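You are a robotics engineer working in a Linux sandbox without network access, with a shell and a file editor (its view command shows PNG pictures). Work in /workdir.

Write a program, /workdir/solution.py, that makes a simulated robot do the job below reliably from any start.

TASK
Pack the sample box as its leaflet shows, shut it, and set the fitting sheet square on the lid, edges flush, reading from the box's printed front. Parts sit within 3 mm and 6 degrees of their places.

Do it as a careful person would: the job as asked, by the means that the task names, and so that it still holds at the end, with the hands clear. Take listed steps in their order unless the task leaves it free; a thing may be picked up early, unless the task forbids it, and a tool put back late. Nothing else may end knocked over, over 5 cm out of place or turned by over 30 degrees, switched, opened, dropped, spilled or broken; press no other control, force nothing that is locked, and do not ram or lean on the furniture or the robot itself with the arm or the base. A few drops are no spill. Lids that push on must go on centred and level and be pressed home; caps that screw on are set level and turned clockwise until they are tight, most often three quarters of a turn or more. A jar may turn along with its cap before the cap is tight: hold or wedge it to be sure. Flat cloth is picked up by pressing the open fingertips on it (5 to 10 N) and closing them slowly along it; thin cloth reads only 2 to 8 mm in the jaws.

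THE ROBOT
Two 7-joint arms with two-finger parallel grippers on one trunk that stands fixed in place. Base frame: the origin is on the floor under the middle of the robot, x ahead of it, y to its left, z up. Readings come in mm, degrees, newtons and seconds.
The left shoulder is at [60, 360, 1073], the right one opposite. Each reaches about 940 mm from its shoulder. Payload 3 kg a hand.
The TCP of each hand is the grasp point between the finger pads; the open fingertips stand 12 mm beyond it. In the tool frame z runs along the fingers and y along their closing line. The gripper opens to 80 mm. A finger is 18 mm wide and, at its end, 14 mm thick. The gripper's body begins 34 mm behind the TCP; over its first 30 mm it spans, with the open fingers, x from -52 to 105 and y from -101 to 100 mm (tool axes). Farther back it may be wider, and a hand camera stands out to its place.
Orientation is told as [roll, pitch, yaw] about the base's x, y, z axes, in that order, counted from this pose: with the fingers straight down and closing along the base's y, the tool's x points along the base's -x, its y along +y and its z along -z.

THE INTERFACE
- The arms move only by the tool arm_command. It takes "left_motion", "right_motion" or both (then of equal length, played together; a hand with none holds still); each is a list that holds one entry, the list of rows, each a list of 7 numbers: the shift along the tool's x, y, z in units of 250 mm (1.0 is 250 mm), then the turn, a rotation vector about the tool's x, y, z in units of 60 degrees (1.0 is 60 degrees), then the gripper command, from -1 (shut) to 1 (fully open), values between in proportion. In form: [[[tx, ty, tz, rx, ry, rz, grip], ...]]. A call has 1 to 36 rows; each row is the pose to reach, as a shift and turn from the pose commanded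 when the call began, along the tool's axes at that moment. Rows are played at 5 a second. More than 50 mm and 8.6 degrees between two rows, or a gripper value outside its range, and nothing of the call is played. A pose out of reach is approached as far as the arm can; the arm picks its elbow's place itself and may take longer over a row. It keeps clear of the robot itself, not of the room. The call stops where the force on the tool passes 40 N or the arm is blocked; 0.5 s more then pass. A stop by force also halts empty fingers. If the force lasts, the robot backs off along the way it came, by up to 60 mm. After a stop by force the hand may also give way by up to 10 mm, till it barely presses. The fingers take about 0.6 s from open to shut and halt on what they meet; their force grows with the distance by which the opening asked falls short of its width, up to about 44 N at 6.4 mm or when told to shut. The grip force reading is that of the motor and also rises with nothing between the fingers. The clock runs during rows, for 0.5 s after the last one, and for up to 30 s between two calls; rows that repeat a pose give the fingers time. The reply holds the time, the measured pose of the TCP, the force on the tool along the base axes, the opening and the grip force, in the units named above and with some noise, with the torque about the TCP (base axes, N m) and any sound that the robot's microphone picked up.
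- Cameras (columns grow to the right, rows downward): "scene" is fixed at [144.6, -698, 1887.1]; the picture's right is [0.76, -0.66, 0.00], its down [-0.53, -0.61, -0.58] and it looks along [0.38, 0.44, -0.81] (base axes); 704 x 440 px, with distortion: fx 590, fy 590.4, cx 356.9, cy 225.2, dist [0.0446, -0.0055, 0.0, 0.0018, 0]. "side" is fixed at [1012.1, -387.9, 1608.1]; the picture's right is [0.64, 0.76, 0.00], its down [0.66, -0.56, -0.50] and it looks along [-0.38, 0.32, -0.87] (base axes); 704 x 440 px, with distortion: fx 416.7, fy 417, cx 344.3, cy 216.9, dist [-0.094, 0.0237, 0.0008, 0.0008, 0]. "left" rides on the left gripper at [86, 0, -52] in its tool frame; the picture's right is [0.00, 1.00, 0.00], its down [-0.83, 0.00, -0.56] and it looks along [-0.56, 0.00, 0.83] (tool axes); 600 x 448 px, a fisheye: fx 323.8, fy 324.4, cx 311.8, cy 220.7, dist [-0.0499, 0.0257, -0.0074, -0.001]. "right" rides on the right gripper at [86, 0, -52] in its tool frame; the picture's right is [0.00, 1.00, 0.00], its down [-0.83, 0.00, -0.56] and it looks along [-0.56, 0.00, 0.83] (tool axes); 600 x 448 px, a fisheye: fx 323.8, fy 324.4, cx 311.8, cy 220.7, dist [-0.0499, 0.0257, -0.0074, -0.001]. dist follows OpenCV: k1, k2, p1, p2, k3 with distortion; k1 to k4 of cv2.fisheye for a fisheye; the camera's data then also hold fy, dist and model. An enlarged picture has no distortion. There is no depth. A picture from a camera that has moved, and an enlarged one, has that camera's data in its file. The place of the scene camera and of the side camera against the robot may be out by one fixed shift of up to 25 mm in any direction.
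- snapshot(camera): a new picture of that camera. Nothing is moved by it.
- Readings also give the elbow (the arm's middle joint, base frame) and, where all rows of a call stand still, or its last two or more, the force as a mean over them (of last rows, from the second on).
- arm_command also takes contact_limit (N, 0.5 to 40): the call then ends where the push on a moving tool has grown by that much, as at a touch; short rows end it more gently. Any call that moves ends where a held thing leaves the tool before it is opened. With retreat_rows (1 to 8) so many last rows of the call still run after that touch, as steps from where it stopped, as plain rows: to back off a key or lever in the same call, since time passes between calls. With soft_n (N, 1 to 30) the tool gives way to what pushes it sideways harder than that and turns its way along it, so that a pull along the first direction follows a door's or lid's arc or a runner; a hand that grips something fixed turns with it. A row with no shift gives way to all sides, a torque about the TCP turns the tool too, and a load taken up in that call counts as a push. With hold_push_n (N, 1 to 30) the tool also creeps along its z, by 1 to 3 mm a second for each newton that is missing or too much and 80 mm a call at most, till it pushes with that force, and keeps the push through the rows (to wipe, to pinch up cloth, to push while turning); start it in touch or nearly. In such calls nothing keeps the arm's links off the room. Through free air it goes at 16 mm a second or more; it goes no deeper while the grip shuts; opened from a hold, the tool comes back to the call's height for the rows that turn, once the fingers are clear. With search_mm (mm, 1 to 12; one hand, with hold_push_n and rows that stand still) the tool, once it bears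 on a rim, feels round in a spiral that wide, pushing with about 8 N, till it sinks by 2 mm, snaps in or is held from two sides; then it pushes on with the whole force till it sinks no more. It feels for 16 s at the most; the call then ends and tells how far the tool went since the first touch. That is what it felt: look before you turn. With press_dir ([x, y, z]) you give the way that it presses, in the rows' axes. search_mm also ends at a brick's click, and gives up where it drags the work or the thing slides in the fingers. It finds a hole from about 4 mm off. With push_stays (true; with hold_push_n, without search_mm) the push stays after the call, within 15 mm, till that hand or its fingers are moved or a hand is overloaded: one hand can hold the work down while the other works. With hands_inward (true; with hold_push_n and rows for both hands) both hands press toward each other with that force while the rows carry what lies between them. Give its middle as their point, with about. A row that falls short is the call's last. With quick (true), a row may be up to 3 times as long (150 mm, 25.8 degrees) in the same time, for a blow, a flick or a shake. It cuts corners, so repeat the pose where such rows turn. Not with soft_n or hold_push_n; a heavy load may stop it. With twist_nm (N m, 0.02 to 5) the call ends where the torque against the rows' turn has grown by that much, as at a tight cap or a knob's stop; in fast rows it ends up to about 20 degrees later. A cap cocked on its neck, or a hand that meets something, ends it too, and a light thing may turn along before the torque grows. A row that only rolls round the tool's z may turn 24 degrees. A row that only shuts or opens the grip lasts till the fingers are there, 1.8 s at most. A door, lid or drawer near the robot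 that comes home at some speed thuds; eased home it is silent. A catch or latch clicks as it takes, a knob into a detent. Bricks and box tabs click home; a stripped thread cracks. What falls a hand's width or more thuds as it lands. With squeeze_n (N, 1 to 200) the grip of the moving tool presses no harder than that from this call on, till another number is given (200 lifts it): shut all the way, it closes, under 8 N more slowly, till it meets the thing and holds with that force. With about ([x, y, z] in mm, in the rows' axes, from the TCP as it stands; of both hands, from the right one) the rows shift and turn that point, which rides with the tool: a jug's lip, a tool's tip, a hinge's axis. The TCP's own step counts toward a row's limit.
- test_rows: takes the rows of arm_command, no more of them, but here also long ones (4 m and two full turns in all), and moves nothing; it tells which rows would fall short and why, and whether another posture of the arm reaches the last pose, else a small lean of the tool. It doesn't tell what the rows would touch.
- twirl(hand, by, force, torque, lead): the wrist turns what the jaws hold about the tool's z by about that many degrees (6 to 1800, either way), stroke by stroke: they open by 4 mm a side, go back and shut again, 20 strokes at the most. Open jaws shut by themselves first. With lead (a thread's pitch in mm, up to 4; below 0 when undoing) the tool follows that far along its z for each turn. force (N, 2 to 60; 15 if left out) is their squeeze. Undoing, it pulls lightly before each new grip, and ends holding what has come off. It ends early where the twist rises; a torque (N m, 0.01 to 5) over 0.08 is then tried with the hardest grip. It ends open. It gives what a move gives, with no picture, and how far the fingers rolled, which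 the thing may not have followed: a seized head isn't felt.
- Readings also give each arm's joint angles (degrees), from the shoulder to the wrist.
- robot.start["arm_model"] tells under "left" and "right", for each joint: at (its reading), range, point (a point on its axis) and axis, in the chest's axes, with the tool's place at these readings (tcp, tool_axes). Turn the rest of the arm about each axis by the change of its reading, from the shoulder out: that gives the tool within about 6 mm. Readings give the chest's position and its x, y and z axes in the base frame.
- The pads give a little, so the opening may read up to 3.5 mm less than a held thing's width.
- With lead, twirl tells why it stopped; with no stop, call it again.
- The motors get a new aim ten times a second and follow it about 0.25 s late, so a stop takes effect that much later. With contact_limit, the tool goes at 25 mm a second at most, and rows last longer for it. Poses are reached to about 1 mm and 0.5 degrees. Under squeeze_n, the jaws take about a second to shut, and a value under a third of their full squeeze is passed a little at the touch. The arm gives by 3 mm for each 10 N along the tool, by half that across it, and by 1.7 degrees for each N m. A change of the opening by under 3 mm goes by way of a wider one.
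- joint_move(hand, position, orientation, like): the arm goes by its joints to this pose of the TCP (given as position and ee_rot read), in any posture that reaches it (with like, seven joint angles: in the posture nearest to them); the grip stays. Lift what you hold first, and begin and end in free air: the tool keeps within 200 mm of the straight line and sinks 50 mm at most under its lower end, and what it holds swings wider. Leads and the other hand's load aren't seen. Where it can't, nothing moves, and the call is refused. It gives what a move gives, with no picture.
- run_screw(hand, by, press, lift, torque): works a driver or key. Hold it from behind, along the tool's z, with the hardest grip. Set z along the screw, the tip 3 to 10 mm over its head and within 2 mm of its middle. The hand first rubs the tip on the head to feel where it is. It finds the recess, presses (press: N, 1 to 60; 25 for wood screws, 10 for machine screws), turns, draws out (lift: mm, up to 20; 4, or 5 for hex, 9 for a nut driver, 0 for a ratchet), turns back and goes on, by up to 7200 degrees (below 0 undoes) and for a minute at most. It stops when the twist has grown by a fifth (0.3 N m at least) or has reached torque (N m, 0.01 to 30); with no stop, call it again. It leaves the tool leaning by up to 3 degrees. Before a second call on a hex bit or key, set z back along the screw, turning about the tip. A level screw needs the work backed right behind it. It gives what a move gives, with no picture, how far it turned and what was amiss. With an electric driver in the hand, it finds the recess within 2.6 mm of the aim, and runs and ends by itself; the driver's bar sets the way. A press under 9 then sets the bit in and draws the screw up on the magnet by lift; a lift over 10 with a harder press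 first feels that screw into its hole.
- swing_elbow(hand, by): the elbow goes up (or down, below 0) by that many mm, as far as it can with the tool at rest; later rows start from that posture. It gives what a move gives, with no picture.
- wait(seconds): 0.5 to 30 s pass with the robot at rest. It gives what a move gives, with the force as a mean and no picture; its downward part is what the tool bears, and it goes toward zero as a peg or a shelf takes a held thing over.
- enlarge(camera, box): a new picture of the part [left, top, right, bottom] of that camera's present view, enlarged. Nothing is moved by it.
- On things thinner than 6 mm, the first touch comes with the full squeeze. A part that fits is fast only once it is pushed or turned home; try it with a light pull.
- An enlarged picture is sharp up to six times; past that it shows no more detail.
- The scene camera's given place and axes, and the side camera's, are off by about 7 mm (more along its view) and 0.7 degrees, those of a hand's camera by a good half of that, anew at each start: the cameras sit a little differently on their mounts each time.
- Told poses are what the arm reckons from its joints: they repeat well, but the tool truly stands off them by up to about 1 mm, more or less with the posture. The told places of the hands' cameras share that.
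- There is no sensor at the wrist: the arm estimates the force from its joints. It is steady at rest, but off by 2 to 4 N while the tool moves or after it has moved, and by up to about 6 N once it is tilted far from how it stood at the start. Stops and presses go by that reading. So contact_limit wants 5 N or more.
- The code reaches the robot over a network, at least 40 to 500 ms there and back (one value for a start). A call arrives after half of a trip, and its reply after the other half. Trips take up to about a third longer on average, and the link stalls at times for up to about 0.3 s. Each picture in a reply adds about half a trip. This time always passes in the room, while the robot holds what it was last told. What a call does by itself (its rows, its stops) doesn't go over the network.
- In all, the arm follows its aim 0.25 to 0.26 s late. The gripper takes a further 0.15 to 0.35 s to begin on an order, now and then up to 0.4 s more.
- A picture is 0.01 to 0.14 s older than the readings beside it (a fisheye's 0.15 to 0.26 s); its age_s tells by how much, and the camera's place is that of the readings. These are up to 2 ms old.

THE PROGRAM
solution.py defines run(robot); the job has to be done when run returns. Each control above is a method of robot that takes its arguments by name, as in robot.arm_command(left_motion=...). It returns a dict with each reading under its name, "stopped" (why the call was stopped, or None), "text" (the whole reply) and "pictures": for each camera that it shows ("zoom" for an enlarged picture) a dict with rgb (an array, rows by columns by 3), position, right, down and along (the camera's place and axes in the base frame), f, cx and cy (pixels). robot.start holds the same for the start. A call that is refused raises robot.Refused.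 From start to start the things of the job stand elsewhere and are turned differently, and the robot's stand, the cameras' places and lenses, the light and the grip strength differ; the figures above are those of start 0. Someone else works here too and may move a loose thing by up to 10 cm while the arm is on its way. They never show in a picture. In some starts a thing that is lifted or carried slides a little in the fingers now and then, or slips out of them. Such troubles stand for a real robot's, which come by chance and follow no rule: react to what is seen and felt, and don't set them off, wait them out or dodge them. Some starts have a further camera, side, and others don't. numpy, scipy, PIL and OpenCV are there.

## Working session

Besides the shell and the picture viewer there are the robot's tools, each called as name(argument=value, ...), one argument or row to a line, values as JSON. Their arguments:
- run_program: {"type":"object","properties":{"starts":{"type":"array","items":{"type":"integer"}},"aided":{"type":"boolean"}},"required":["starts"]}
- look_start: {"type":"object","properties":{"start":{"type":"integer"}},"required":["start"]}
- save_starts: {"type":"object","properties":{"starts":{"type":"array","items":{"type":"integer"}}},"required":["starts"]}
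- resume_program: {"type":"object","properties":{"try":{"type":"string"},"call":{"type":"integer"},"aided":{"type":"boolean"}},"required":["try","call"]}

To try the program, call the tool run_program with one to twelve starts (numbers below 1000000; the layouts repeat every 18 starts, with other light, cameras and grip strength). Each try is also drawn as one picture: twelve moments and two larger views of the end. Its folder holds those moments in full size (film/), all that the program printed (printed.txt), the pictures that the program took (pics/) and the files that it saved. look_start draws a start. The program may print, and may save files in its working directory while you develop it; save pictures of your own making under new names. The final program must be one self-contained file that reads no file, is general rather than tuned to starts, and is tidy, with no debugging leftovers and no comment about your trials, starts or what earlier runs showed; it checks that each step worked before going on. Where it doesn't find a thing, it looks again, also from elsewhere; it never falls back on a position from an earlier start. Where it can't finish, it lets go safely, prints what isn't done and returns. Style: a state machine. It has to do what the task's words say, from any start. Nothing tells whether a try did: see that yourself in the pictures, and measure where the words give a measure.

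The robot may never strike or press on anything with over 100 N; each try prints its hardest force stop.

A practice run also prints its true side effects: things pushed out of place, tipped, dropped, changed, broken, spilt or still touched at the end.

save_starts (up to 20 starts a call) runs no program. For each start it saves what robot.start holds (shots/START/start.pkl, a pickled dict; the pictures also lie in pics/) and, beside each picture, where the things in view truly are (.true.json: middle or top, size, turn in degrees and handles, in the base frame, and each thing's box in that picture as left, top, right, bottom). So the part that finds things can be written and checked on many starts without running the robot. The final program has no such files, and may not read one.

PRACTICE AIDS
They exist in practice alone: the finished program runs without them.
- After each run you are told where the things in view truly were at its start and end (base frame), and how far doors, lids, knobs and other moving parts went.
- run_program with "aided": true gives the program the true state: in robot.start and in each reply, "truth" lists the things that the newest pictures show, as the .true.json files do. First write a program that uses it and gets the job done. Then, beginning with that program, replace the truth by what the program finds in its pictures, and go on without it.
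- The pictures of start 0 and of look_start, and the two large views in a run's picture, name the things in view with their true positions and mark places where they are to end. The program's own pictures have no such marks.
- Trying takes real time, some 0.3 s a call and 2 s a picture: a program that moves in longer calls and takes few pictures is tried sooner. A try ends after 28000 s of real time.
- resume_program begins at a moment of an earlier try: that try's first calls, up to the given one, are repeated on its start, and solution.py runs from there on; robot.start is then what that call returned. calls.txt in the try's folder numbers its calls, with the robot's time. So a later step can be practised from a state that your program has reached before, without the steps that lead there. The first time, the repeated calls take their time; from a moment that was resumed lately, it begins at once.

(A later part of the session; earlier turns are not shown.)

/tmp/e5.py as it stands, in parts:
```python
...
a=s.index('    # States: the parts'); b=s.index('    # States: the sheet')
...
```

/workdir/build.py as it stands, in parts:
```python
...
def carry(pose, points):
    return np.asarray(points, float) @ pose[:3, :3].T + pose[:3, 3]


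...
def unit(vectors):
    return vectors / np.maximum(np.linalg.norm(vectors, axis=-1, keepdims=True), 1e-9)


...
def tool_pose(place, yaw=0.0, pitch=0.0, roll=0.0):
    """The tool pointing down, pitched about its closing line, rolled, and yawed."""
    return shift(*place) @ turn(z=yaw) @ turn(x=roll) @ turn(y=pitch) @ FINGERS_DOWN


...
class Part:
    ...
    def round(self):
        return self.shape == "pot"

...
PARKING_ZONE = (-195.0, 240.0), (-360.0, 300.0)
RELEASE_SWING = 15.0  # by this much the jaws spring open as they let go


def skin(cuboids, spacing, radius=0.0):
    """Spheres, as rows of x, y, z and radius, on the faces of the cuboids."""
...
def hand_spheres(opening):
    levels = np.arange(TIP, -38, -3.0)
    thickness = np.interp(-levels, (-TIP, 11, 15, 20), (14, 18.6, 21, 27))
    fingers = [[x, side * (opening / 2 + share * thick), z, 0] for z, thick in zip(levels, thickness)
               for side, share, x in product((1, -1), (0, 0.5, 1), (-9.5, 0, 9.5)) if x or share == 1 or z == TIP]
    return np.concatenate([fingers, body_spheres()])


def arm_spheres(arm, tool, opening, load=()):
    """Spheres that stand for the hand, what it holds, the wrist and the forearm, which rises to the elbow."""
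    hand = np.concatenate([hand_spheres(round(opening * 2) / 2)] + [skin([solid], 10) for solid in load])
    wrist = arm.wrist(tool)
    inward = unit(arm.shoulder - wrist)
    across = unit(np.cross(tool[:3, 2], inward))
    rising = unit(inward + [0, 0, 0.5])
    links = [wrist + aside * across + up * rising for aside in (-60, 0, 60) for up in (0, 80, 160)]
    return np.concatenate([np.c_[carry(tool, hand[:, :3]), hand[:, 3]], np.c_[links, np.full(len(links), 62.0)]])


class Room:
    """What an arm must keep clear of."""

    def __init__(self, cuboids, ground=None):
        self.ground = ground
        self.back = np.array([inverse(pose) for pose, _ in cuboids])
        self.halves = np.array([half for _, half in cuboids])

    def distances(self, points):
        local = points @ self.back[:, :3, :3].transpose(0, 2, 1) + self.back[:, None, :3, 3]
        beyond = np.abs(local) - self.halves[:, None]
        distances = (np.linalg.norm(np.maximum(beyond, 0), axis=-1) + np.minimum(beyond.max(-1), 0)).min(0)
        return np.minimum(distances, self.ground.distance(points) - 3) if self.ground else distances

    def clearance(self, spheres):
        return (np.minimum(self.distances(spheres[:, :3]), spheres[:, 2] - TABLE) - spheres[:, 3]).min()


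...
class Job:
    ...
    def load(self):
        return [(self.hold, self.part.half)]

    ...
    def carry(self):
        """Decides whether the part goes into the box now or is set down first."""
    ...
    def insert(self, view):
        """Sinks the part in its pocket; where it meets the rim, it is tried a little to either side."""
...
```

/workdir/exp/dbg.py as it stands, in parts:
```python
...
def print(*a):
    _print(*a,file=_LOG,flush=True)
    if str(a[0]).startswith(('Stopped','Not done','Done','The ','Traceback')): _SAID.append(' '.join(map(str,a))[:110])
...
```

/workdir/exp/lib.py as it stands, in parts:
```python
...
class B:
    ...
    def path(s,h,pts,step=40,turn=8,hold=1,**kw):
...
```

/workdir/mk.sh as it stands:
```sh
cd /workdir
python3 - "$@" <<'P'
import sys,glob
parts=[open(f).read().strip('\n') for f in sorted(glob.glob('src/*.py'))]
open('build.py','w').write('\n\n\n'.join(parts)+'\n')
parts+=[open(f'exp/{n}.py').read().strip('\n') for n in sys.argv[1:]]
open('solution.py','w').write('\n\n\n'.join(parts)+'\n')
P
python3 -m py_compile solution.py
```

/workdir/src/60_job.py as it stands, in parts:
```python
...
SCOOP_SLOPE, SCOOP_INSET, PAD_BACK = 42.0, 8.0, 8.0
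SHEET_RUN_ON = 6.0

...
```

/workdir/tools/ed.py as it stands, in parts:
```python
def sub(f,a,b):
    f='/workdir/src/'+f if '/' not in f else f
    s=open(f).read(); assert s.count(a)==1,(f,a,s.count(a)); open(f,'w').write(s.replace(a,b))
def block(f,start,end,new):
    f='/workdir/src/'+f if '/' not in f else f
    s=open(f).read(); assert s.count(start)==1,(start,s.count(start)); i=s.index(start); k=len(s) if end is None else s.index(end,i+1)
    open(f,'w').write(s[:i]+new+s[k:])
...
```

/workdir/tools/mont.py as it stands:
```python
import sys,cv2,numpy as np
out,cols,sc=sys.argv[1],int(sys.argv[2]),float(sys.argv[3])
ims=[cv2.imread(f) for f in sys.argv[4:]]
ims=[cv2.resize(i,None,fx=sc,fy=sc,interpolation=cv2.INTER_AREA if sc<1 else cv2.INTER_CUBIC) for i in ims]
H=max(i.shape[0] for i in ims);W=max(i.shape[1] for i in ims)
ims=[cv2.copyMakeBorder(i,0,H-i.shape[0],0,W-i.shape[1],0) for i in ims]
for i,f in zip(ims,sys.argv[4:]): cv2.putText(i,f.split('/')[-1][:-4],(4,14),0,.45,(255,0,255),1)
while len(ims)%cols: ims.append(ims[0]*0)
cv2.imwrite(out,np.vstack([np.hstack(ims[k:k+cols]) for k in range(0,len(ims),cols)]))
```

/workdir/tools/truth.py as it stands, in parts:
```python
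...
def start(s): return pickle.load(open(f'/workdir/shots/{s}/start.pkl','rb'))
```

```bash
cd /workdir; cat src/40_scene.py; cat tools/rv.py tools/pl.py tools/why.py tools/ed.py
```

```text
# ---------------------------------------------------------------- what is known of the scene

BOX_ZONE = ((350.0, 950.0), (-400.0, 400.0))
WORK_ZONE, SHEET_ZONE = ((-240.0, 420.0), (-500.0, 420.0)), ((-320.0, 440.0), (-340.0, 560.0))
MAP_ZONE, MAP_CELL, MAP_HEIGHTS = ((-260.0, 520.0), (-600.0, 560.0)), 6.0, np.arange(42.0, 330.0, 6.0)
MOUNTS = {"right": slice(0, 6), "left": slice(6, 12)}
CORNERS = np.array([[x, y, z] for x in (-1, 1) for y in (-1, 1) for z in (-1, 1)], float)


def level_step(pose, step):
    """The pose shifted along the base's axes and yawed."""
    return shift(*step[:3]) @ shift(*place_of(pose)) @ turn(z=step[3]) @ turn_of(pose)


class Ground:
    """A map of the bench and of the most that unknown things can rise above it.

    A place is free where some camera has looked through it at bare ground.
    """

    def __init__(self, box):
        self.frame = box
        self.points = plane(box, *MAP_ZONE, 0.0, MAP_CELL)
        self.heights = np.full(self.points.shape[:2], MAP_HEIGHTS[-1])
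        self.bench, self.whole_bench = np.zeros((2, *self.heights.shape), bool)
        local = carry(inverse(box), self.points)
        self.heights[patch(local[..., 0] - 70, local[..., 1], 155, BOX_WIDTH / 2 + 15)] = 0
        self.distances = None

    def carve(self, view, low_things):
        bare = view.bare()
        for pose, half in low_things:
            corners = view.pixels(carry(pose, CORNERS * (half + 4)))
            cv2.fillConvexPoly(bare, cv2.convexHull(corners.astype(np.int32)), 1)
        for height in MAP_HEIGHTS:
            doubted = np.flatnonzero(self.heights > height)
            points = self.points.reshape(-1, 3)[doubted] + [0, 0, height]
            pixels = view.pixels(points)
            hit = view.framed(pixels)
            hit[hit] = bare[tuple(pixels[hit, ::-1].astype(int).T)] > 0
            hit[hit] = ~screened(view.eye, points[hit], view.blinds)
            self.heights.flat[doubted[hit]] = height if height > MAP_HEIGHTS[0] else 0
        self.bench |= view.sees(self.points) & (view.sample(view.pixels(self.points), view.shows("bench") * bare) > 0.5)
        self.whole_bench = ndimage.binary_closing(self.bench, np.ones((13, 13)))
        self.distances = None

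    def cells(self, points):
        local = (carry(inverse(self.frame), points) - [MAP_ZONE[0][0], MAP_ZONE[1][0], 0]) / MAP_CELL
        top = np.array([*self.heights.shape, MAP_HEIGHTS[-1] / MAP_CELL + 10]) - 1
        return tuple(np.moveaxis(np.clip(np.rint(local), 0, top).astype(int), -1, 0))

    def distance(self, points):
        if self.distances is None:
            levels = np.arange(MAP_HEIGHTS[-1] / MAP_CELL + 10) * MAP_CELL
            heights = ndimage.grey_closing(ndimage.grey_opening(self.heights, 3), 9)
            self.distances = ndimage.distance_transform_edt(levels >= heights[..., None], MAP_CELL) - MAP_CELL / 2
        return self.distances[self.cells(points)]

    def on_bench(self, points):
        return self.whole_bench[self.cells(points)[:2]].all()


class Scene:
    """The things of the job, as the hands' cameras have seen them.

    The box and the errors of both cameras' mounts are estimated together, from every picture
    that shows the box.
    """

    def __init__(self):
        self.state = np.zeros(16)
        self.cover = spread([3.5] * 3, [0.5] * 3, [3.5] * 3, [0.5] * 3, [6, 6, 0.5, 3])
        self.bench = {}
        self.ground = None
        self.lid = LID_OPEN
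        self.loose, self.packed = {}, {}
        self.sheet = self.rest = None

    @property
    def box(self):
        return shift(*self.state[12:15]) @ turn(z=self.state[15])

    @property
    def sheet_place(self):
        """Where the sheet's face belongs: on the lid, with its heading toward the hinge."""
        return self.box @ shift(z=LID_TOP + SHEET_THICKNESS) @ turn(z=-90)

    def part_cuboids(self, but=()):
        poses = {**self.loose, **{part: self.box @ pose for part, pose in self.packed.items()}}
        return [(pose, part.half) for part, pose in poses.items() if part not in but]

    def sheet_cuboids(self):
        """The sheet, and the rest that it lay on."""
        x, y = SHEET_LENGTH / 2, SHEET_WIDTH / 2
        sheet = [] if self.sheet is None else [cuboid(self.sheet, (-x, x), (-y, y), (-SHEET_THICKNESS, 0))]
        return sheet + ([] if self.rest is None else [(self.rest, np.array(REST_SIZE) / 2 + [4, 8, 0])])

    def screens(self, but=()):
        """What may hide a part from a camera."""
        return box_cuboids(self.box, 0.7) + lid_cuboids(self.box, self.lid) + self.part_cuboids(but) + self.sheet_cuboids()

    def map_ground(self, view):
        self.ground.carve(view, [cuboid(self.box, (-BOX_DEPTH / 2, BOX_DEPTH / 2), (-BOX_WIDTH / 2, BOX_WIDTH / 2), (0, BOX_HEIGHT))]
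                          + self.part_cuboids() + self.sheet_cuboids())

    # The box and its lid

    def doubt_box(self, push):
        self.cover = self.cover + spread([0] * 12, push, push, 0, push / 3)

    def take_in(self, view):
        """Places a new picture and balances its colours; tells whether it shows the box."""
        view.mount = view.mount @ nudge(self.state[MOUNTS[view.hand]])
        view.pose = view.tool @ view.mount
        view.balance(self.bench.get(view.hand, np.median(view.rgb, (0, 1))))
        there = self.ground is not None and self.follow_box(view)
        if not there and not self.find_box(view):
            return False
        points = plane(self.box, (-100, 250), (-300, 170), 0.0, 8.0)
        points = points[view.sees(points, box_cuboids(self.box, -8) + self.screens())]
        if len(points) > 400:
            self.bench[view.hand] = np.median(view.sample(view.pixels(points)[None])[0], 0)
            view.balance(self.bench[view.hand])
        return True

    def follow_box(self, view):
        """Lays the box's edges on the picture, allowing for a push that it may have had."""
        def camera(step):
            return view.told @ nudge((self.state + step[:16])[MOUNTS[view.hand]]) @ nudge(step[16:])

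        def relative(_, step):
            state = self.state + step[:16]
            return inverse(camera(step)) @ shift(*state[12:15]) @ turn(z=state[15])

        def outline(eye):
            return box_outline(eye, [part for part in PARTS if part not in self.packed]) if self.lid else shut_box_outline(eye)

        def fit_within(drift):
            cover = block_diag(self.cover + spread([0] * 12, drift, drift, 0, drift / 2), spread([0.4] * 3, [0.06] * 3))
            return align([view], outline, relative, cover, self.screens()[1:] if self.lid else self.sheet_cuboids())

        known = self.cover[12, 12] < 4
        still, pushed = fit_within(0.15), fit_within(4.0)
        fit = pushed if pushed.merit > still.merit + 3 else still
        if fit.matched < 40 or fit.share < (0.55 if known and fit is still else 0.7):
            return False
        view.pose = camera(fit.step)
        self.state, self.cover = self.state + fit.step[:16], fit.cover[:16, :16]
        view.mount = inverse(view.tool) @ view.told @ nudge(self.state[MOUNTS[view.hand]])
        return True

    def find_box(self, view):
        before = self.state, self.cover
        pattern, z = (box_pattern, FOAM_TOP) if self.lid else (plain_pattern("teal", BOX_DEPTH / 2, BOX_WIDTH / 2), LID_TOP)
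        for score, pose in search([view], pattern, 160, shift(z=TABLE), BOX_ZONE, z, range(-60, 61, 4), cell=4.0):
            self.state = np.r_[self.state[:12], pose[:2, 3], TABLE, heading(pose)]
            self.cover = block_diag(self.cover[:12, :12], spread([6, 6, 0.5, 3]))
            if score > 0.3 and self.follow_box(view):
                self.ground = self.ground or Ground(self.box)
                return True
            self.state, self.cover = before
        return False

    def lid_angle(self, view):
        """The angle at which the lid covers the most of its colour in the picture, refined on its edges, or None."""
        face = plane(np.eye(4), (2, BOX_DEPTH), (2 - BOX_WIDTH / 2, BOX_WIDTH / 2), -LID_THICKNESS / 2, 4.0).reshape(-1, 3)
        teal = 2 * view.shows("teal") - 1

        def covered(angle):
            lid = self.box @ lid_frame(angle)
            points = carry(lid, face)
            rays = view.eye - points
            areas = 16.0 * view.sees(points) * np.abs(rays @ lid[:3, 2]) / np.linalg.norm(rays, axis=1) ** 3
            return view.sample(view.pixels(points)[None], teal)[0] @ areas

        guess = max(np.arange(0.0, LID_OPEN + 1, 2.0), key=covered)
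        if abs(unit(carry(inverse(self.box @ lid_frame(guess)), view.eye))[2]) < sin(12):
            return None
        fit = align([view], lid_outline, lambda _, step: inverse(view.pose) @ self.box @ lid_frame(guess + step[0]), spread(1.5))
        return guess + fit.step[0] if covered(guess) > 0.025 else None

    # The parts

    def fit_part(self, part, pose, views, doubt=2.5):
        """The part's pose on the bench near this one, or None where the pictures do not bear it out."""
        screens = self.screens([part])
        fit = align(views, part.outline, lambda view, step: inverse(view.pose) @ level_step(pose, step),
                    spread(doubt, doubt, 0.4, 0.01 if part.round else 60 * doubt / part.size[0] + 1), screens)
        pose = level_step(pose, fit.step)
        painted = part.painted()
        coloured = min(max(view.share(part.colour, carry(pose, painted[painted[:, 0] * end > 0]), screens) for view in views)
                       for end in (1, -1))
        drilled = part.shape != "rail" or max(view.ink(carry(pose, part.spots()), screens) for view in views) > 0.1
        return pose if fit.matched > 20 and fit.share > 0.55 and coloured > 0.35 and drilled else None

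    def find_part(self, part, views):
        yaws = [0] if part.round else np.arange(0, 180, 300 / part.size[0] + 2)
        screens = box_cuboids(self.box) + lid_cuboids(self.box, self.lid)
        for score, top in search(views, part.pattern, part.half[0] + 16, self.box, WORK_ZONE, part.size[2], yaws, screens):
            pose = self.fit_part(part, top @ shift(z=-part.half[2]), views) if score > 0.25 else None
            if pose is not None:
                self.loose[part] = pose
                return True
        return False

    def review(self, view):
        """Checks on the loose parts that lie in plain view; one that has gone is looked for, or else forgotten."""
        for part, pose in list(self.loose.items()):
            top = carry(pose, part.painted())
            if np.linalg.norm(place_of(pose) - view.eye) < 330 and view.sees(top, self.screens([part])).mean() > 0.7:
                self.loose[part] = self.fit_part(part, pose, [view])
                if self.loose[part] is None:
                    del self.loose[part]
                    self.find_part(part, [view])

    def fit_held(self, part, hold, view):
        """The part's pose in the tool, which may have slid or twisted between the pads, or None."""
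        def relative(_, step):
            return inverse(view.mount) @ nudge(step) @ hold

        best = None
        for doubts in ((1.0, 0.3, 0.3, 0.3, 0.6, 0.3), (4.0, 0.3, 2.5, 0.3, 5.0, 0.3), (4.0, 0.8, 3.0, 4.0, 12.0, 2.0)):
            fit = align([view], part.outline, relative, spread(doubts), box_cuboids(self.box, 0.7))
            if fit.matched > 20 and fit.share > 0.5 and (best is None or fit.score > 1.1 * best.score):
                best = fit
        return best and nudge(best.step) @ hold

    def fit_in_box(self, part, view):
        """The pose of a part that was let go in its pocket, or None, and whether it lies flat on the floor of it."""
        seat = self.box @ part.seat()
        yaw = 0.01 if part.round else 1.0

        def relative(_, step):
            return inverse(view.pose) @ seat @ nudge(step)

        flat, free = (align([view], part.outline, relative, cover, self.screens([part]))
                      for cover in (spread(1.3, 1.3, 0.2, 0.2, 0.2, yaw), spread(2.5, 2.5, 4.0, 6.0, 6.0, 2 * yaw)))
        level = flat.score > 0.8 * free.score or free.step[2] < 3 and np.linalg.norm(free.step[3:5]) < 3.5
        seated = level and flat.share > 0.5 and np.linalg.norm(flat.step[:2]) < 2.7
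        fit = flat if seated else free
        return seat @ nudge(fit.step) if fit.share > 0.5 else None, seated

    # The sheet

    def fit_sheet(self, pose, views, doubt):
        screens = lid_cuboids(self.box, self.lid) + box_cuboids(self.box, 0.7)
        fit = align(views, sheet_outline, lambda view, step: inverse(view.pose) @ level_step(pose, step),
                    spread(doubt, doubt, 0.4, doubt / 2), screens)
        return level_step(pose, fit.step) if fit.matched > 40 and fit.share > 0.7 else None

    def find_sheet(self, views, height):
        """Finds the sheet lying level at this height, with y toward its heading, which is its darkest margin."""
        screens = lid_cuboids(self.box, self.lid) + box_cuboids(self.box, 0.7)
        for score, pose in search(views, plain_pattern("white", SHEET_LENGTH / 2, SHEET_WIDTH / 2), 152, self.box,
                                  SHEET_ZONE, height, range(0, 180, 4), screens, cell=4.0):
            pose = self.fit_sheet(pose, views, 4.0) if score > 0.25 else None
            if pose is not None:
                margin = plane(np.eye(4), (-95, 95), (48, 68), 0.0, 1.0).reshape(-1, 3)
                self.sheet = max((pose, pose @ turn(z=180)), key=lambda way: max(
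                    view.ink(carry(way, margin), screens) for view in views))
                return True
        return False
import sys; sys.path.insert(0,'/workdir/tools')
from ds import *
import pickle,os
np.set_printoptions(precision=2,suppress=True,linewidth=200)
class RB: pass
PN={p.name:p for p in PARTS}
def rundir(n,s=None): return sorted(glob.glob(f'/workdir/runs/{int(n):03d}_start{"*" if s is None else s}'))[0]
def meta(d,n): return json.load(open(f'{d}/{n}.json'))
def names(d): return sorted(os.path.basename(f)[:-5] for f in glob.glob(d+'/v[0-9]*.json'))
def job(d):
    s=int(d.split('start')[1])%18; rb=RB(); rb.start=pickle.load(open(f'/workdir/shots/{s}/start.pkl','rb')); return Job(rb)
def survey(d):
    j=job(d); sc=j.scene; views=[]
    for n in names(d):
        if meta(d,n)['loose']: break
        v=loadview(f'{d}/{n}'); v.name=n; v.shows_box=sc.take_in(v); views.append(v)
    j.find_sheet([v for v in views if v.hand=='left']); j.take_stock(views)
    return j,views
def restore(j,d,n):
    m=meta(d,n); sc=j.scene; sc.state=np.array(m['state']); sc.cover=np.array(m['cover']); sc.lid=m['lid']
    sc.packed={PN[k]:np.array(x) for k,x in m['packed'].items()}; sc.loose={PN[k]:np.array(x) for k,x in m['loose'].items()}
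    sc.sheet=m['sheet'] and np.array(m['sheet']); sc.rest=m['rest'] and np.array(m['rest']); sc.bench={k:np.array(x) for k,x in m['bench'].items()}
    j.part=m['part'] and PN[m['part']]; j.hold=m['hold'] and np.array(m['hold'])
    if sc.ground is None: sc.ground=Ground(sc.box)
    v=loadview(f'{d}/{n}'); v.name=n; (j.right if v.hand=='right' else j.left).pose=v.tool
    return v,m
def hmap(j,things=(),k=3):
    g=j.scene.ground; g.distance(np.zeros(3)); H=(g.distances<0).sum(2)*6
    im=cv2.applyColorMap(np.uint8(np.clip(H*1.5,0,255)),cv2.COLORMAP_JET); im[(H==0)&g.bench]=(120,150,170); im=cv2.resize(im,None,fx=k,fy=k,interpolation=0)
    for t in things:
        if 'size' in t:
            c=carry(inverse(g.frame)@shift(*t['centre'])@turn(z=t['yaw']),np.array([[1,1,0],[1,-1,0],[-1,-1,0],[-1,1,0]])*t['size']/2)
            cv2.polylines(im,[np.int32((c[:,1::-1]-[MAP_ZONE[1][0],MAP_ZONE[0][0]])/6*k+k/2)],True,(255,255,255))
    return np.ascontiguousarray(im[::-1,::-1]),H
"""offline: first plan for each part in each dataset"""
import sys; sys.path.insert(0,'/workdir/tools')
from rv import *
import t8,functools
def scenes(only=None):
    done=set()
    for d in sorted(glob.glob('/workdir/runs/0[2-9][0-9]_start*'),reverse=True)+SETS:
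        s=int(d.split('start')[1])%18
        if s in done or (only and s not in only): continue
        f=f'/tmp/scene_{os.path.basename(d)}.pkl'
        if '/009_' not in d and len(names(d))<11: continue
        done.add(s); j=job(d)
        if not os.path.exists(f):
            if '/009_' in d: k=t8.setup(d)[0]
            else:
                k,_=survey(d); T0={t['name']:t for n in names(d)[:10] for t in meta(d,n)['truth'] or []}
                for p in PARTS:
                    if p not in k.scene.loose and TN[p] in T0: k.scene.loose[p]=truepose(T0[TN[p]],p)
            pickle.dump(k.scene.__dict__,open(f,'wb'))
        j.scene.__dict__.update(pickle.load(open(f,'rb')))
        for a in (j.right,j.left): a.can_follow=lambda *a:True
        yield s,j
def desc(j,p,g):
    if not g: return '-'
    y,l=yaw_and_lean(g.tool); adv=j.planner.advances(p,j.scene.loose[p],g.hold,g.span)
    return ('D' if adv and abs(l[0])<1 and abs(g.hold[0,3])<8 else 'i')+(f'({l[0]:.0f},{l[1]:.0f})' if np.abs(l).max()>1 else '')+('t' if g.jaws-g.span<15.9 else '')
if __name__=='__main__':
  for s,j in sorted(scenes(list(map(int,sys.argv[1:])))):
    t=time.time(); out=[]; sc=j.scene
    for p in PARTS:
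        if p not in sc.loose: out.append('?'); continue
        for q in j.planners.values(): q.verdicts.clear()
        r='NONE'
        for lid in (150,73):
            tc=j.tactic(p,lid)
            if tc:
                j.arm=tc[1]; r='L'*(lid<100)+'<'*(j.arm is j.left)+('drag' if tc[0]==j.drag else 'O:'+tc[2].name[:3] if tc[2] is not p else desc(j,p,j.planner.best_grasp(p,lid=lid))); break
        j.arm=j.right
        j.planner.verdicts.clear()
        easy=[o for o in j.planner.grasp_options(p,shift(600,-250,730+p.half[2])@turn(z=90*(p.shape!='pack')),True) if j.planner.advances(p,np.eye(4),o[1],o[2])]
        out.append(r+('' if easy else '!NOPACK')); sc.packed[p]=p.seat(); del sc.loose[p]
    print(s,out,round(time.time()-t,1),flush=True)
import sys; sys.path.insert(0,'/workdir/tools')
from pl import *
def bind(pl,room,tool,w):
    sp=arm_spheres(pl.arm,tool,w); P=sp[:,:3]
    local=P@room.back[:,:3,:3].transpose(0,2,1)+room.back[:,None,:3,3]; b=np.abs(local)-room.halves[:,None]
    D=np.vstack([np.linalg.norm(np.maximum(b,0),axis=-1)+np.minimum(b.max(-1),0),room.ground.distance(P)-3,P[:,2]-TABLE])-sp[:,3]
    o,i=np.unravel_index(D.argmin(),D.shape); nm=['foam','back','left','front','right','lid','lip']+['thing']*(len(D)-9)+['hull','table']
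    return round(D.min(),1),nm[o],carry(inverse(tool),P[i]).round().tolist(),sp[i,3]
def why(j,p,lid):
    sc=j.scene; pose=sc.loose[p]; print(p.name,'at',carry(inverse(sc.box),place_of(pose)).round(),round(heading(inverse(sc.box)@pose)),'lid',lid)
    for arm,pl in j.planners.items():
        room=pl.room([p],lid); O=pl.grasp_options(p,pose,False)
        R=sorted([(bind(pl,room,o[0],min(o[2]+9+20*abs(o[0][2,1]),80)),round(yaw_of(o[0])),yaw_and_lean(o[0])[1].round().tolist(),o[1][:3,3].round().tolist()) for o in O[::max(1,len(O)//400)]],key=lambda r:-r[0][0])
        print(' ',arm.name,len(O),R[:2])
        T=[tool_pose(carry(pose,(al,0,p.half[2])),yaw,pitch)@shift(9*np.sign(pitch),0,-TIP) for pitch in (0,-15,15,-30,30,-45) for al in ((0,55,-55) if p.shape=='rail' else (0,)) for yaw in range(0,360,15)]
        R=sorted([(bind(pl,room,t,0),round(yaw_of(t)),yaw_and_lean(t)[1].round().tolist()) for t in T if arm.reaches(t,125)],key=lambda r:-r[0][0]); print('    press',len(R),sum(r[0][0]>4 for r in R),R[:1])
if __name__=='__main__':
    np.set_printoptions(legacy='1.25')
    for a in sys.argv[1:]:
        s,k,lid=map(int,a.split(','))
        for _,j in scenes([s]):
            for p in PARTS[:k]: j.scene.packed[p]=p.seat(); j.scene.loose.pop(p,0)
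            print('start',s,end=' '); why(j,PARTS[k],lid)
def sub(f,a,b):
    f='/workdir/src/'+f if '/' not in f else f
    s=open(f).read(); assert s.count(a)==1,(f,a,s.count(a)); open(f,'w').write(s.replace(a,b))
def block(f,start,end,new):
    f='/workdir/src/'+f if '/' not in f else f
    s=open(f).read(); assert s.count(start)==1,(start,s.count(start)); i=s.index(start); k=len(s) if end is None else s.index(end,i+1)
    open(f,'w').write(s[:i]+new+s[k:])
B,TH,V,S,P,J='10_base.py','20_things.py','30_vision.py','40_scene.py','50_plan.py','60_job.py'
```

View /workdir/start0/pics/000_side.png

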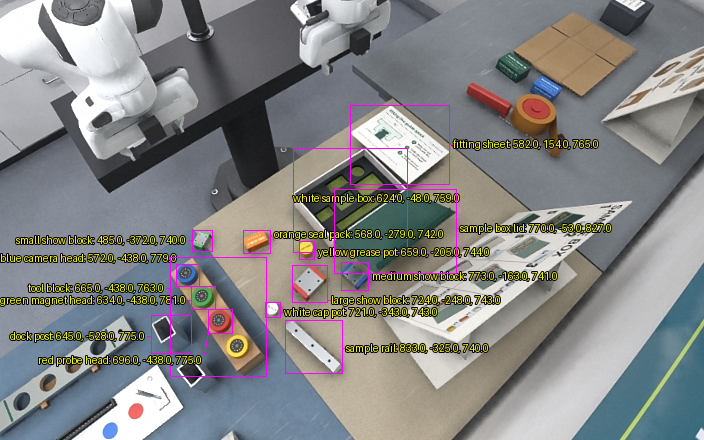

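```bash
cd /workdir; ls runs/024_start0/film; python3 -c "
import pickle
s=pickle.load(open('shots/0/start.pkl','rb'))
import json
print(json.dumps(s['arm_model'])[:2500])"
```

```text
00_0s.png
01_28s.png
02_58s.png
03_98s.png
04_122s.png
05_157s.png
06_199s.png
07_251s.png
08_316s.png
09_451s.png
10_561s.png
11_667s.png
{"left": {"at": [26.73, -1.2, 9.02, 128.26, 0.22, 52.95, 35.62], "range": [[-164.0, 164.0], [-99.0, 99.0], [-164.0, 164.0], [6.0, 174.0], [-164.0, 164.0], [-33.0, 179.0], [-209.0, 119.0]], "point": [[60.0, 360.0, 0.0], [60.0, 360.0, 0.0], [54.1, 363.0, 315.9], [121.0, 314.8, 317.6], [410.4, 107.2, 152.0], [410.4, 107.2, 152.0], [481.9, 56.0, 44.9]], "axis": [[0.0, 0.0, -1.0], [0.4498, 0.8931, 0.0], [0.0187, -0.0094, -0.9998], [0.5842, 0.8116, 0.0033], [-0.6487, 0.4645, 0.6029], [0.5824, 0.8129, 0.0002], [0.0002, -0.0004, 1.0]], "slides": [false, false, false, false, false, false, false], "tcp": [481.9, 56.0, -55.1], "tool_axes": [[-1.0, -0.0001, 0.0002], [-0.0001, 1.0, 0.0004], [-0.0002, 0.0004, -1.0]]}, "right": {"at": [-0.83, -31.44, 4.37, 161.92, 3.03, 49.53, 0.92], "range": [[-164.0, 164.0], [-99.0, 99.0], [-164.0, 164.0], [6.0, 174.0], [-164.0, 164.0], [-33.0, 179.0], [-209.0, 119.0]], "point": [[60.0, -360.0, 0.0], [60.0, -360.0, 0.0], [-104.8, -357.6, 269.6], [-34.6, -352.3, 312.5], [310.8, -342.3, 125.7], [310.8, -342.3, 125.7], [398.7, -340.8, 18.6]], "axis": [[0.0, 0.0, 1.0], [0.0144, 0.9999, 0.0], [-0.5216, 0.0075, 0.8532], [-0.0506, 0.9979, -0.0398], [0.7601, 0.0127, -0.6496], [-0.0164, 0.9999, 0.0004], [-0.0007, 0.0004, -1.0]], "slides": [false, false, false, false, false, false, false], "tcp": [398.6, -340.8, -81.4], "tool_axes": [[-1.0, -0.0004, 0.0007], [-0.0004, 1.0, 0.0004], [-0.0007, 0.0004, -1.0]]}}
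```

```bash
cd /workdir; rm -f /tmp/a.png; python3 tools/mont.py /tmp/a.png 2 1.0 runs/024_start0/film/0[1289]*.png runs/024_start0/film/10*.png runs/024_start0/film/04*.png; python3 -c "
from PIL import Image; print(Image.open('/tmp/a.png').size)"
```

```text
(1280, 1200)
```

View /tmp/a.png

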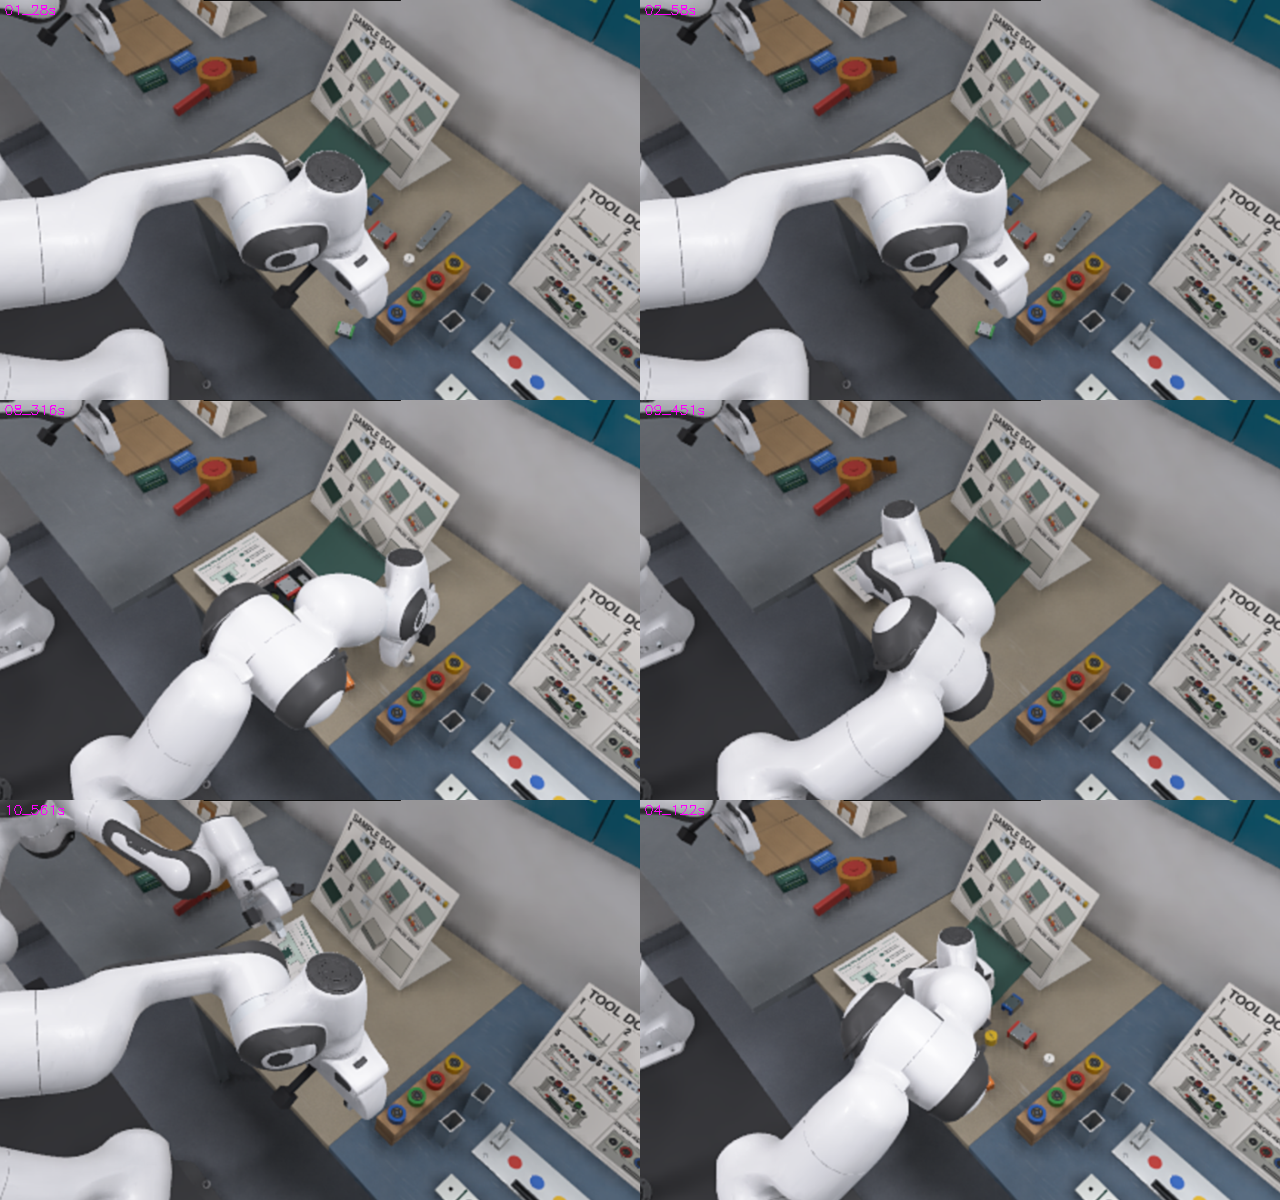

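```bash
cd /workdir; python3 - <<'E'
import sys; sys.path.insert(0,'tools')
from ed import *
block(P,'def arm_spheres','class Room','''def arm_spheres(arm, tool, opening, load=()):
    """Spheres that stand for the hand, what it holds, the wrist and the forearm, which bulges on its inner side."""
    hand = np.concatenate([hand_spheres(round(opening * 2) / 2)] + [skin([solid], 10) for solid in load])
    wrist = arm.wrist(tool)
    inward = unit(arm.shoulder - wrist)
    inner = -arm.side * unit(np.cross(tool[:3, 2], inward))
    rising = unit(inward + [0, 0, 0.5])
    links = [[*(wrist + aside * inner + up * rising), 51.0] for aside, up in FOREARM]
    return np.concatenate([np.c_[carry(tool, hand[:, :3]), hand[:, 3]], links])


''')
sub(P,"RELEASE_SWING = 15.0  # by this much the jaws spring open as they let go\n","RELEASE_SWING = 15.0  # by this much the jaws spring open as they let go\nFOREARM = (0, 0), (45, 0), (85, 0), (80, 70), (70, 140), (20, 200), (0, 260)\n")
E
sh mk.sh dbg; python3 - <<'E'
import sys; sys.path.insert(0,'/workdir')
from build import *
tool=tool_pose((600,-360,800)); print(unit(np.cross(tool[:3,2],[-1,0,0])))
E
python3 tools/pl.py 3 6 17 & python3 tools/pl.py 1 4 7 13; wait
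```

```text
[0. 1. 0.]
3 ['D(0,8)', 'LD(-0,-24)t', 'D', 'D(-0,-8)', 'D(0,8)', 'D', 'D'] 16.9
1 ['Ldrag', 'Dt', 'D', 'D(-0,-24)', 'NONE', 'D', 'D'] 31.3
6 ['i', 'i(-0,36)', 'NONE', 'D', 'D', 'D(-0,-8)', 'D'] 23.7
4 ['Li(0,-8)', 'D(0,16)t', 'D', 'D(0,-16)', 'D', 'D', 'NONE'] 30.0
17 ['NONE', 'D', 'D', 'i', 'D', 'D', 'D'] 26.2
7 ['i(0,-16)', 'D', 'D', 'LD(-0,-8)', 'NONE', 'D', 'D'] 28.4
13 ['NONE', 'D', 'i(0,48)', 'D', 'D', 'D(-0,-8)', 'LD(0,-8)'] 25.4
```

```bash
cd /workdir; python3 tools/why.py 6,2,73 17,0,73 13,0,150 13,0,73 & python3 tools/why.py 1,4,150 4,6,150 7,4,150 > /tmp/w2; wait; cat /tmp/w2
```

```text
start 6 medium block at [156. -44.  12.] -147 lid 73
  right 117 [((-1.5, 'lid', [-20.0, 94.0, -42.0], 1.5), 122, [0.0, -16.0, 0.0], [3.0, 0.0, 10.0]), ((-1.5, 'lid', [20.0, -94.0, -42.0], 1.5), -58, [-0.0, 16.0, 0.0], [-3.0, 0.0, 10.0])]
    press 66 0 [((1.2, 'lid', [-22.0, 101.0, -41.0], 1.5), 135, [-0.0, -15.0, -0.0])]
  left 11 [((-21.6, 'lip', [38.0, -91.0, -207.0], 51.0), -58, [-0.0, -36.0, -0.0], [6.0, 0.0, 8.0]), ((-25.3, 'lip', [39.0, -91.0, -207.0], 51.0), -58, [-0.0, -36.0, -0.0], [9.0, 0.0, 13.0])]
    press 14 0 [((-21.0, 'lid', [0.0, 0.0, -235.0], 56.0), -60, [-0.0, -45.0, -0.0])]
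start 17 rail at [173. -84.  10.] 18 lid 73
  right 300 [((-4.7, 'lid', [0.0, 0.0, -235.0], 56.0), -163, [-9.0, 36.0, 0.0], [-21.0, 1.0, -4.0]), ((-6.3, 'lid', [0.0, 0.0, -200.0], 56.0), 18, [8.0, -24.0, -0.0], [-28.0, -1.0, 22.0])]
    press 107 2 [((7.4, 'table', [107.0, -15.0, -32.0], 1.5), 120, [0.0, -30.0, -0.0])]
  left 288 [((-9.9, 'foam', [-42.0, -18.0, -37.0], 1.5), -164, [-9.0, 48.0, 0.0], [27.0, 1.0, 43.0]), ((-11.5, 'front', [-99.0, -71.0, -207.0], 51.0), -161, [0.0, 48.0, -0.0], [27.0, 0.0, 43.0])]
    press 116 0 [((-2.7, 'lid', [20.0, -94.0, -42.0], 1.5), -135, [-0.0, -15.0, -0.0])]
start 13 rail at [ 274. -315.   10.] 42 lid 150
  right 114 [((-7.5, 'hull', [107.0, 5.0, -75.0], 1.5), 42, [0.0, -16.0, 0.0], [4.0, 0.0, 14.0]), ((-7.5, 'hull', [96.0, -15.0, -43.0], 1.5), 42, [-0.0, -8.0, 0.0], [-33.0, 0.0, 19.0])]
    press 85 0 [((1.2, 'hull', [87.0, -11.0, -207.0], 51.0), 0, [0.0, -15.0, 0.0])]
  left 0 []
    press 0 0 []
start 13 rail at [ 274. -315.   10.] 42 lid 73
  right 114 [((-7.5, 'hull', [107.0, 5.0, -75.0], 1.5), 42, [0.0, -16.0, 0.0], [4.0, 0.0, 14.0]), ((-7.5, 'hull', [96.0, -15.0, -43.0], 1.5), 42, [-0.0, -8.0, 0.0], [-33.0, 0.0, 19.0])]
    press 85 0 [((1.2, 'hull', [87.0, -11.0, -207.0], 51.0), 0, [0.0, -15.0, 0.0])]
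  left 0 []
    press 0 0 []
start 1 white pot at [ 210. -272.   13.] 0 lid 150
  right 239 [((-7.5, 'hull', [64.0, -15.0, -75.0], 1.5), 50, [0.0, -8.0, 0.0], [2.0, 0.0, 13.0]), ((-7.5, 'hull', [64.0, -15.0, -64.0], 1.5), 65, [-0.0, -8.0, -0.0], [2.0, 0.0, 13.0])]
    press 41 0 [((-7.5, 'hull', [20.0, -94.0, -42.0], 1.5), 0, [0.0, -15.0, 0.0])]
  left 0 []
    press 0 0 []
start 4 yellow pot at [  81. -309.   14.] 0 lid 150
  right 630 [((-1.5, 'hull', [-52.0, -18.0, -49.0], 1.5), -93, [0.0, -24.0, 0.0], [6.0, 0.0, 14.0]), ((-1.5, 'hull', [-52.0, -18.0, -49.0], 1.5), -93, [0.0, -24.0, 0.0], [5.0, 0.0, 12.0])]
    press 100 0 [((-7.5, 'hull', [-20.0, -94.0, -34.0], 1.5), -75, [0.0, -15.0, 0.0])]
  left 0 []
    press 0 0 []
start 7 white pot at [ -19. -294.   13.] 0 lid 150
  right 639 [((-7.5, 'hull', [-20.0, -94.0, -42.0], 1.5), 47, [-0.0, 8.0, 0.0], [-2.0, 0.0, 13.0]), ((-7.5, 'hull', [-20.0, -94.0, -42.0], 1.5), 47, [-0.0, 8.0, 0.0], [-2.0, 0.0, 12.0])]
    press 100 0 [((-7.5, 'hull', [-20.0, -81.0, -42.0], 1.5), 0, [0.0, -15.0, 0.0])]
  left 0 []
    press 0 0 []
```

```bash
cd /workdir; sed -i 's/^SHEET_RUN_ON = 6.0/SHEET_RUN_ON = 18.0/' src/60_job.py; sh mk.sh dbg
```

```text
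(no output)
```

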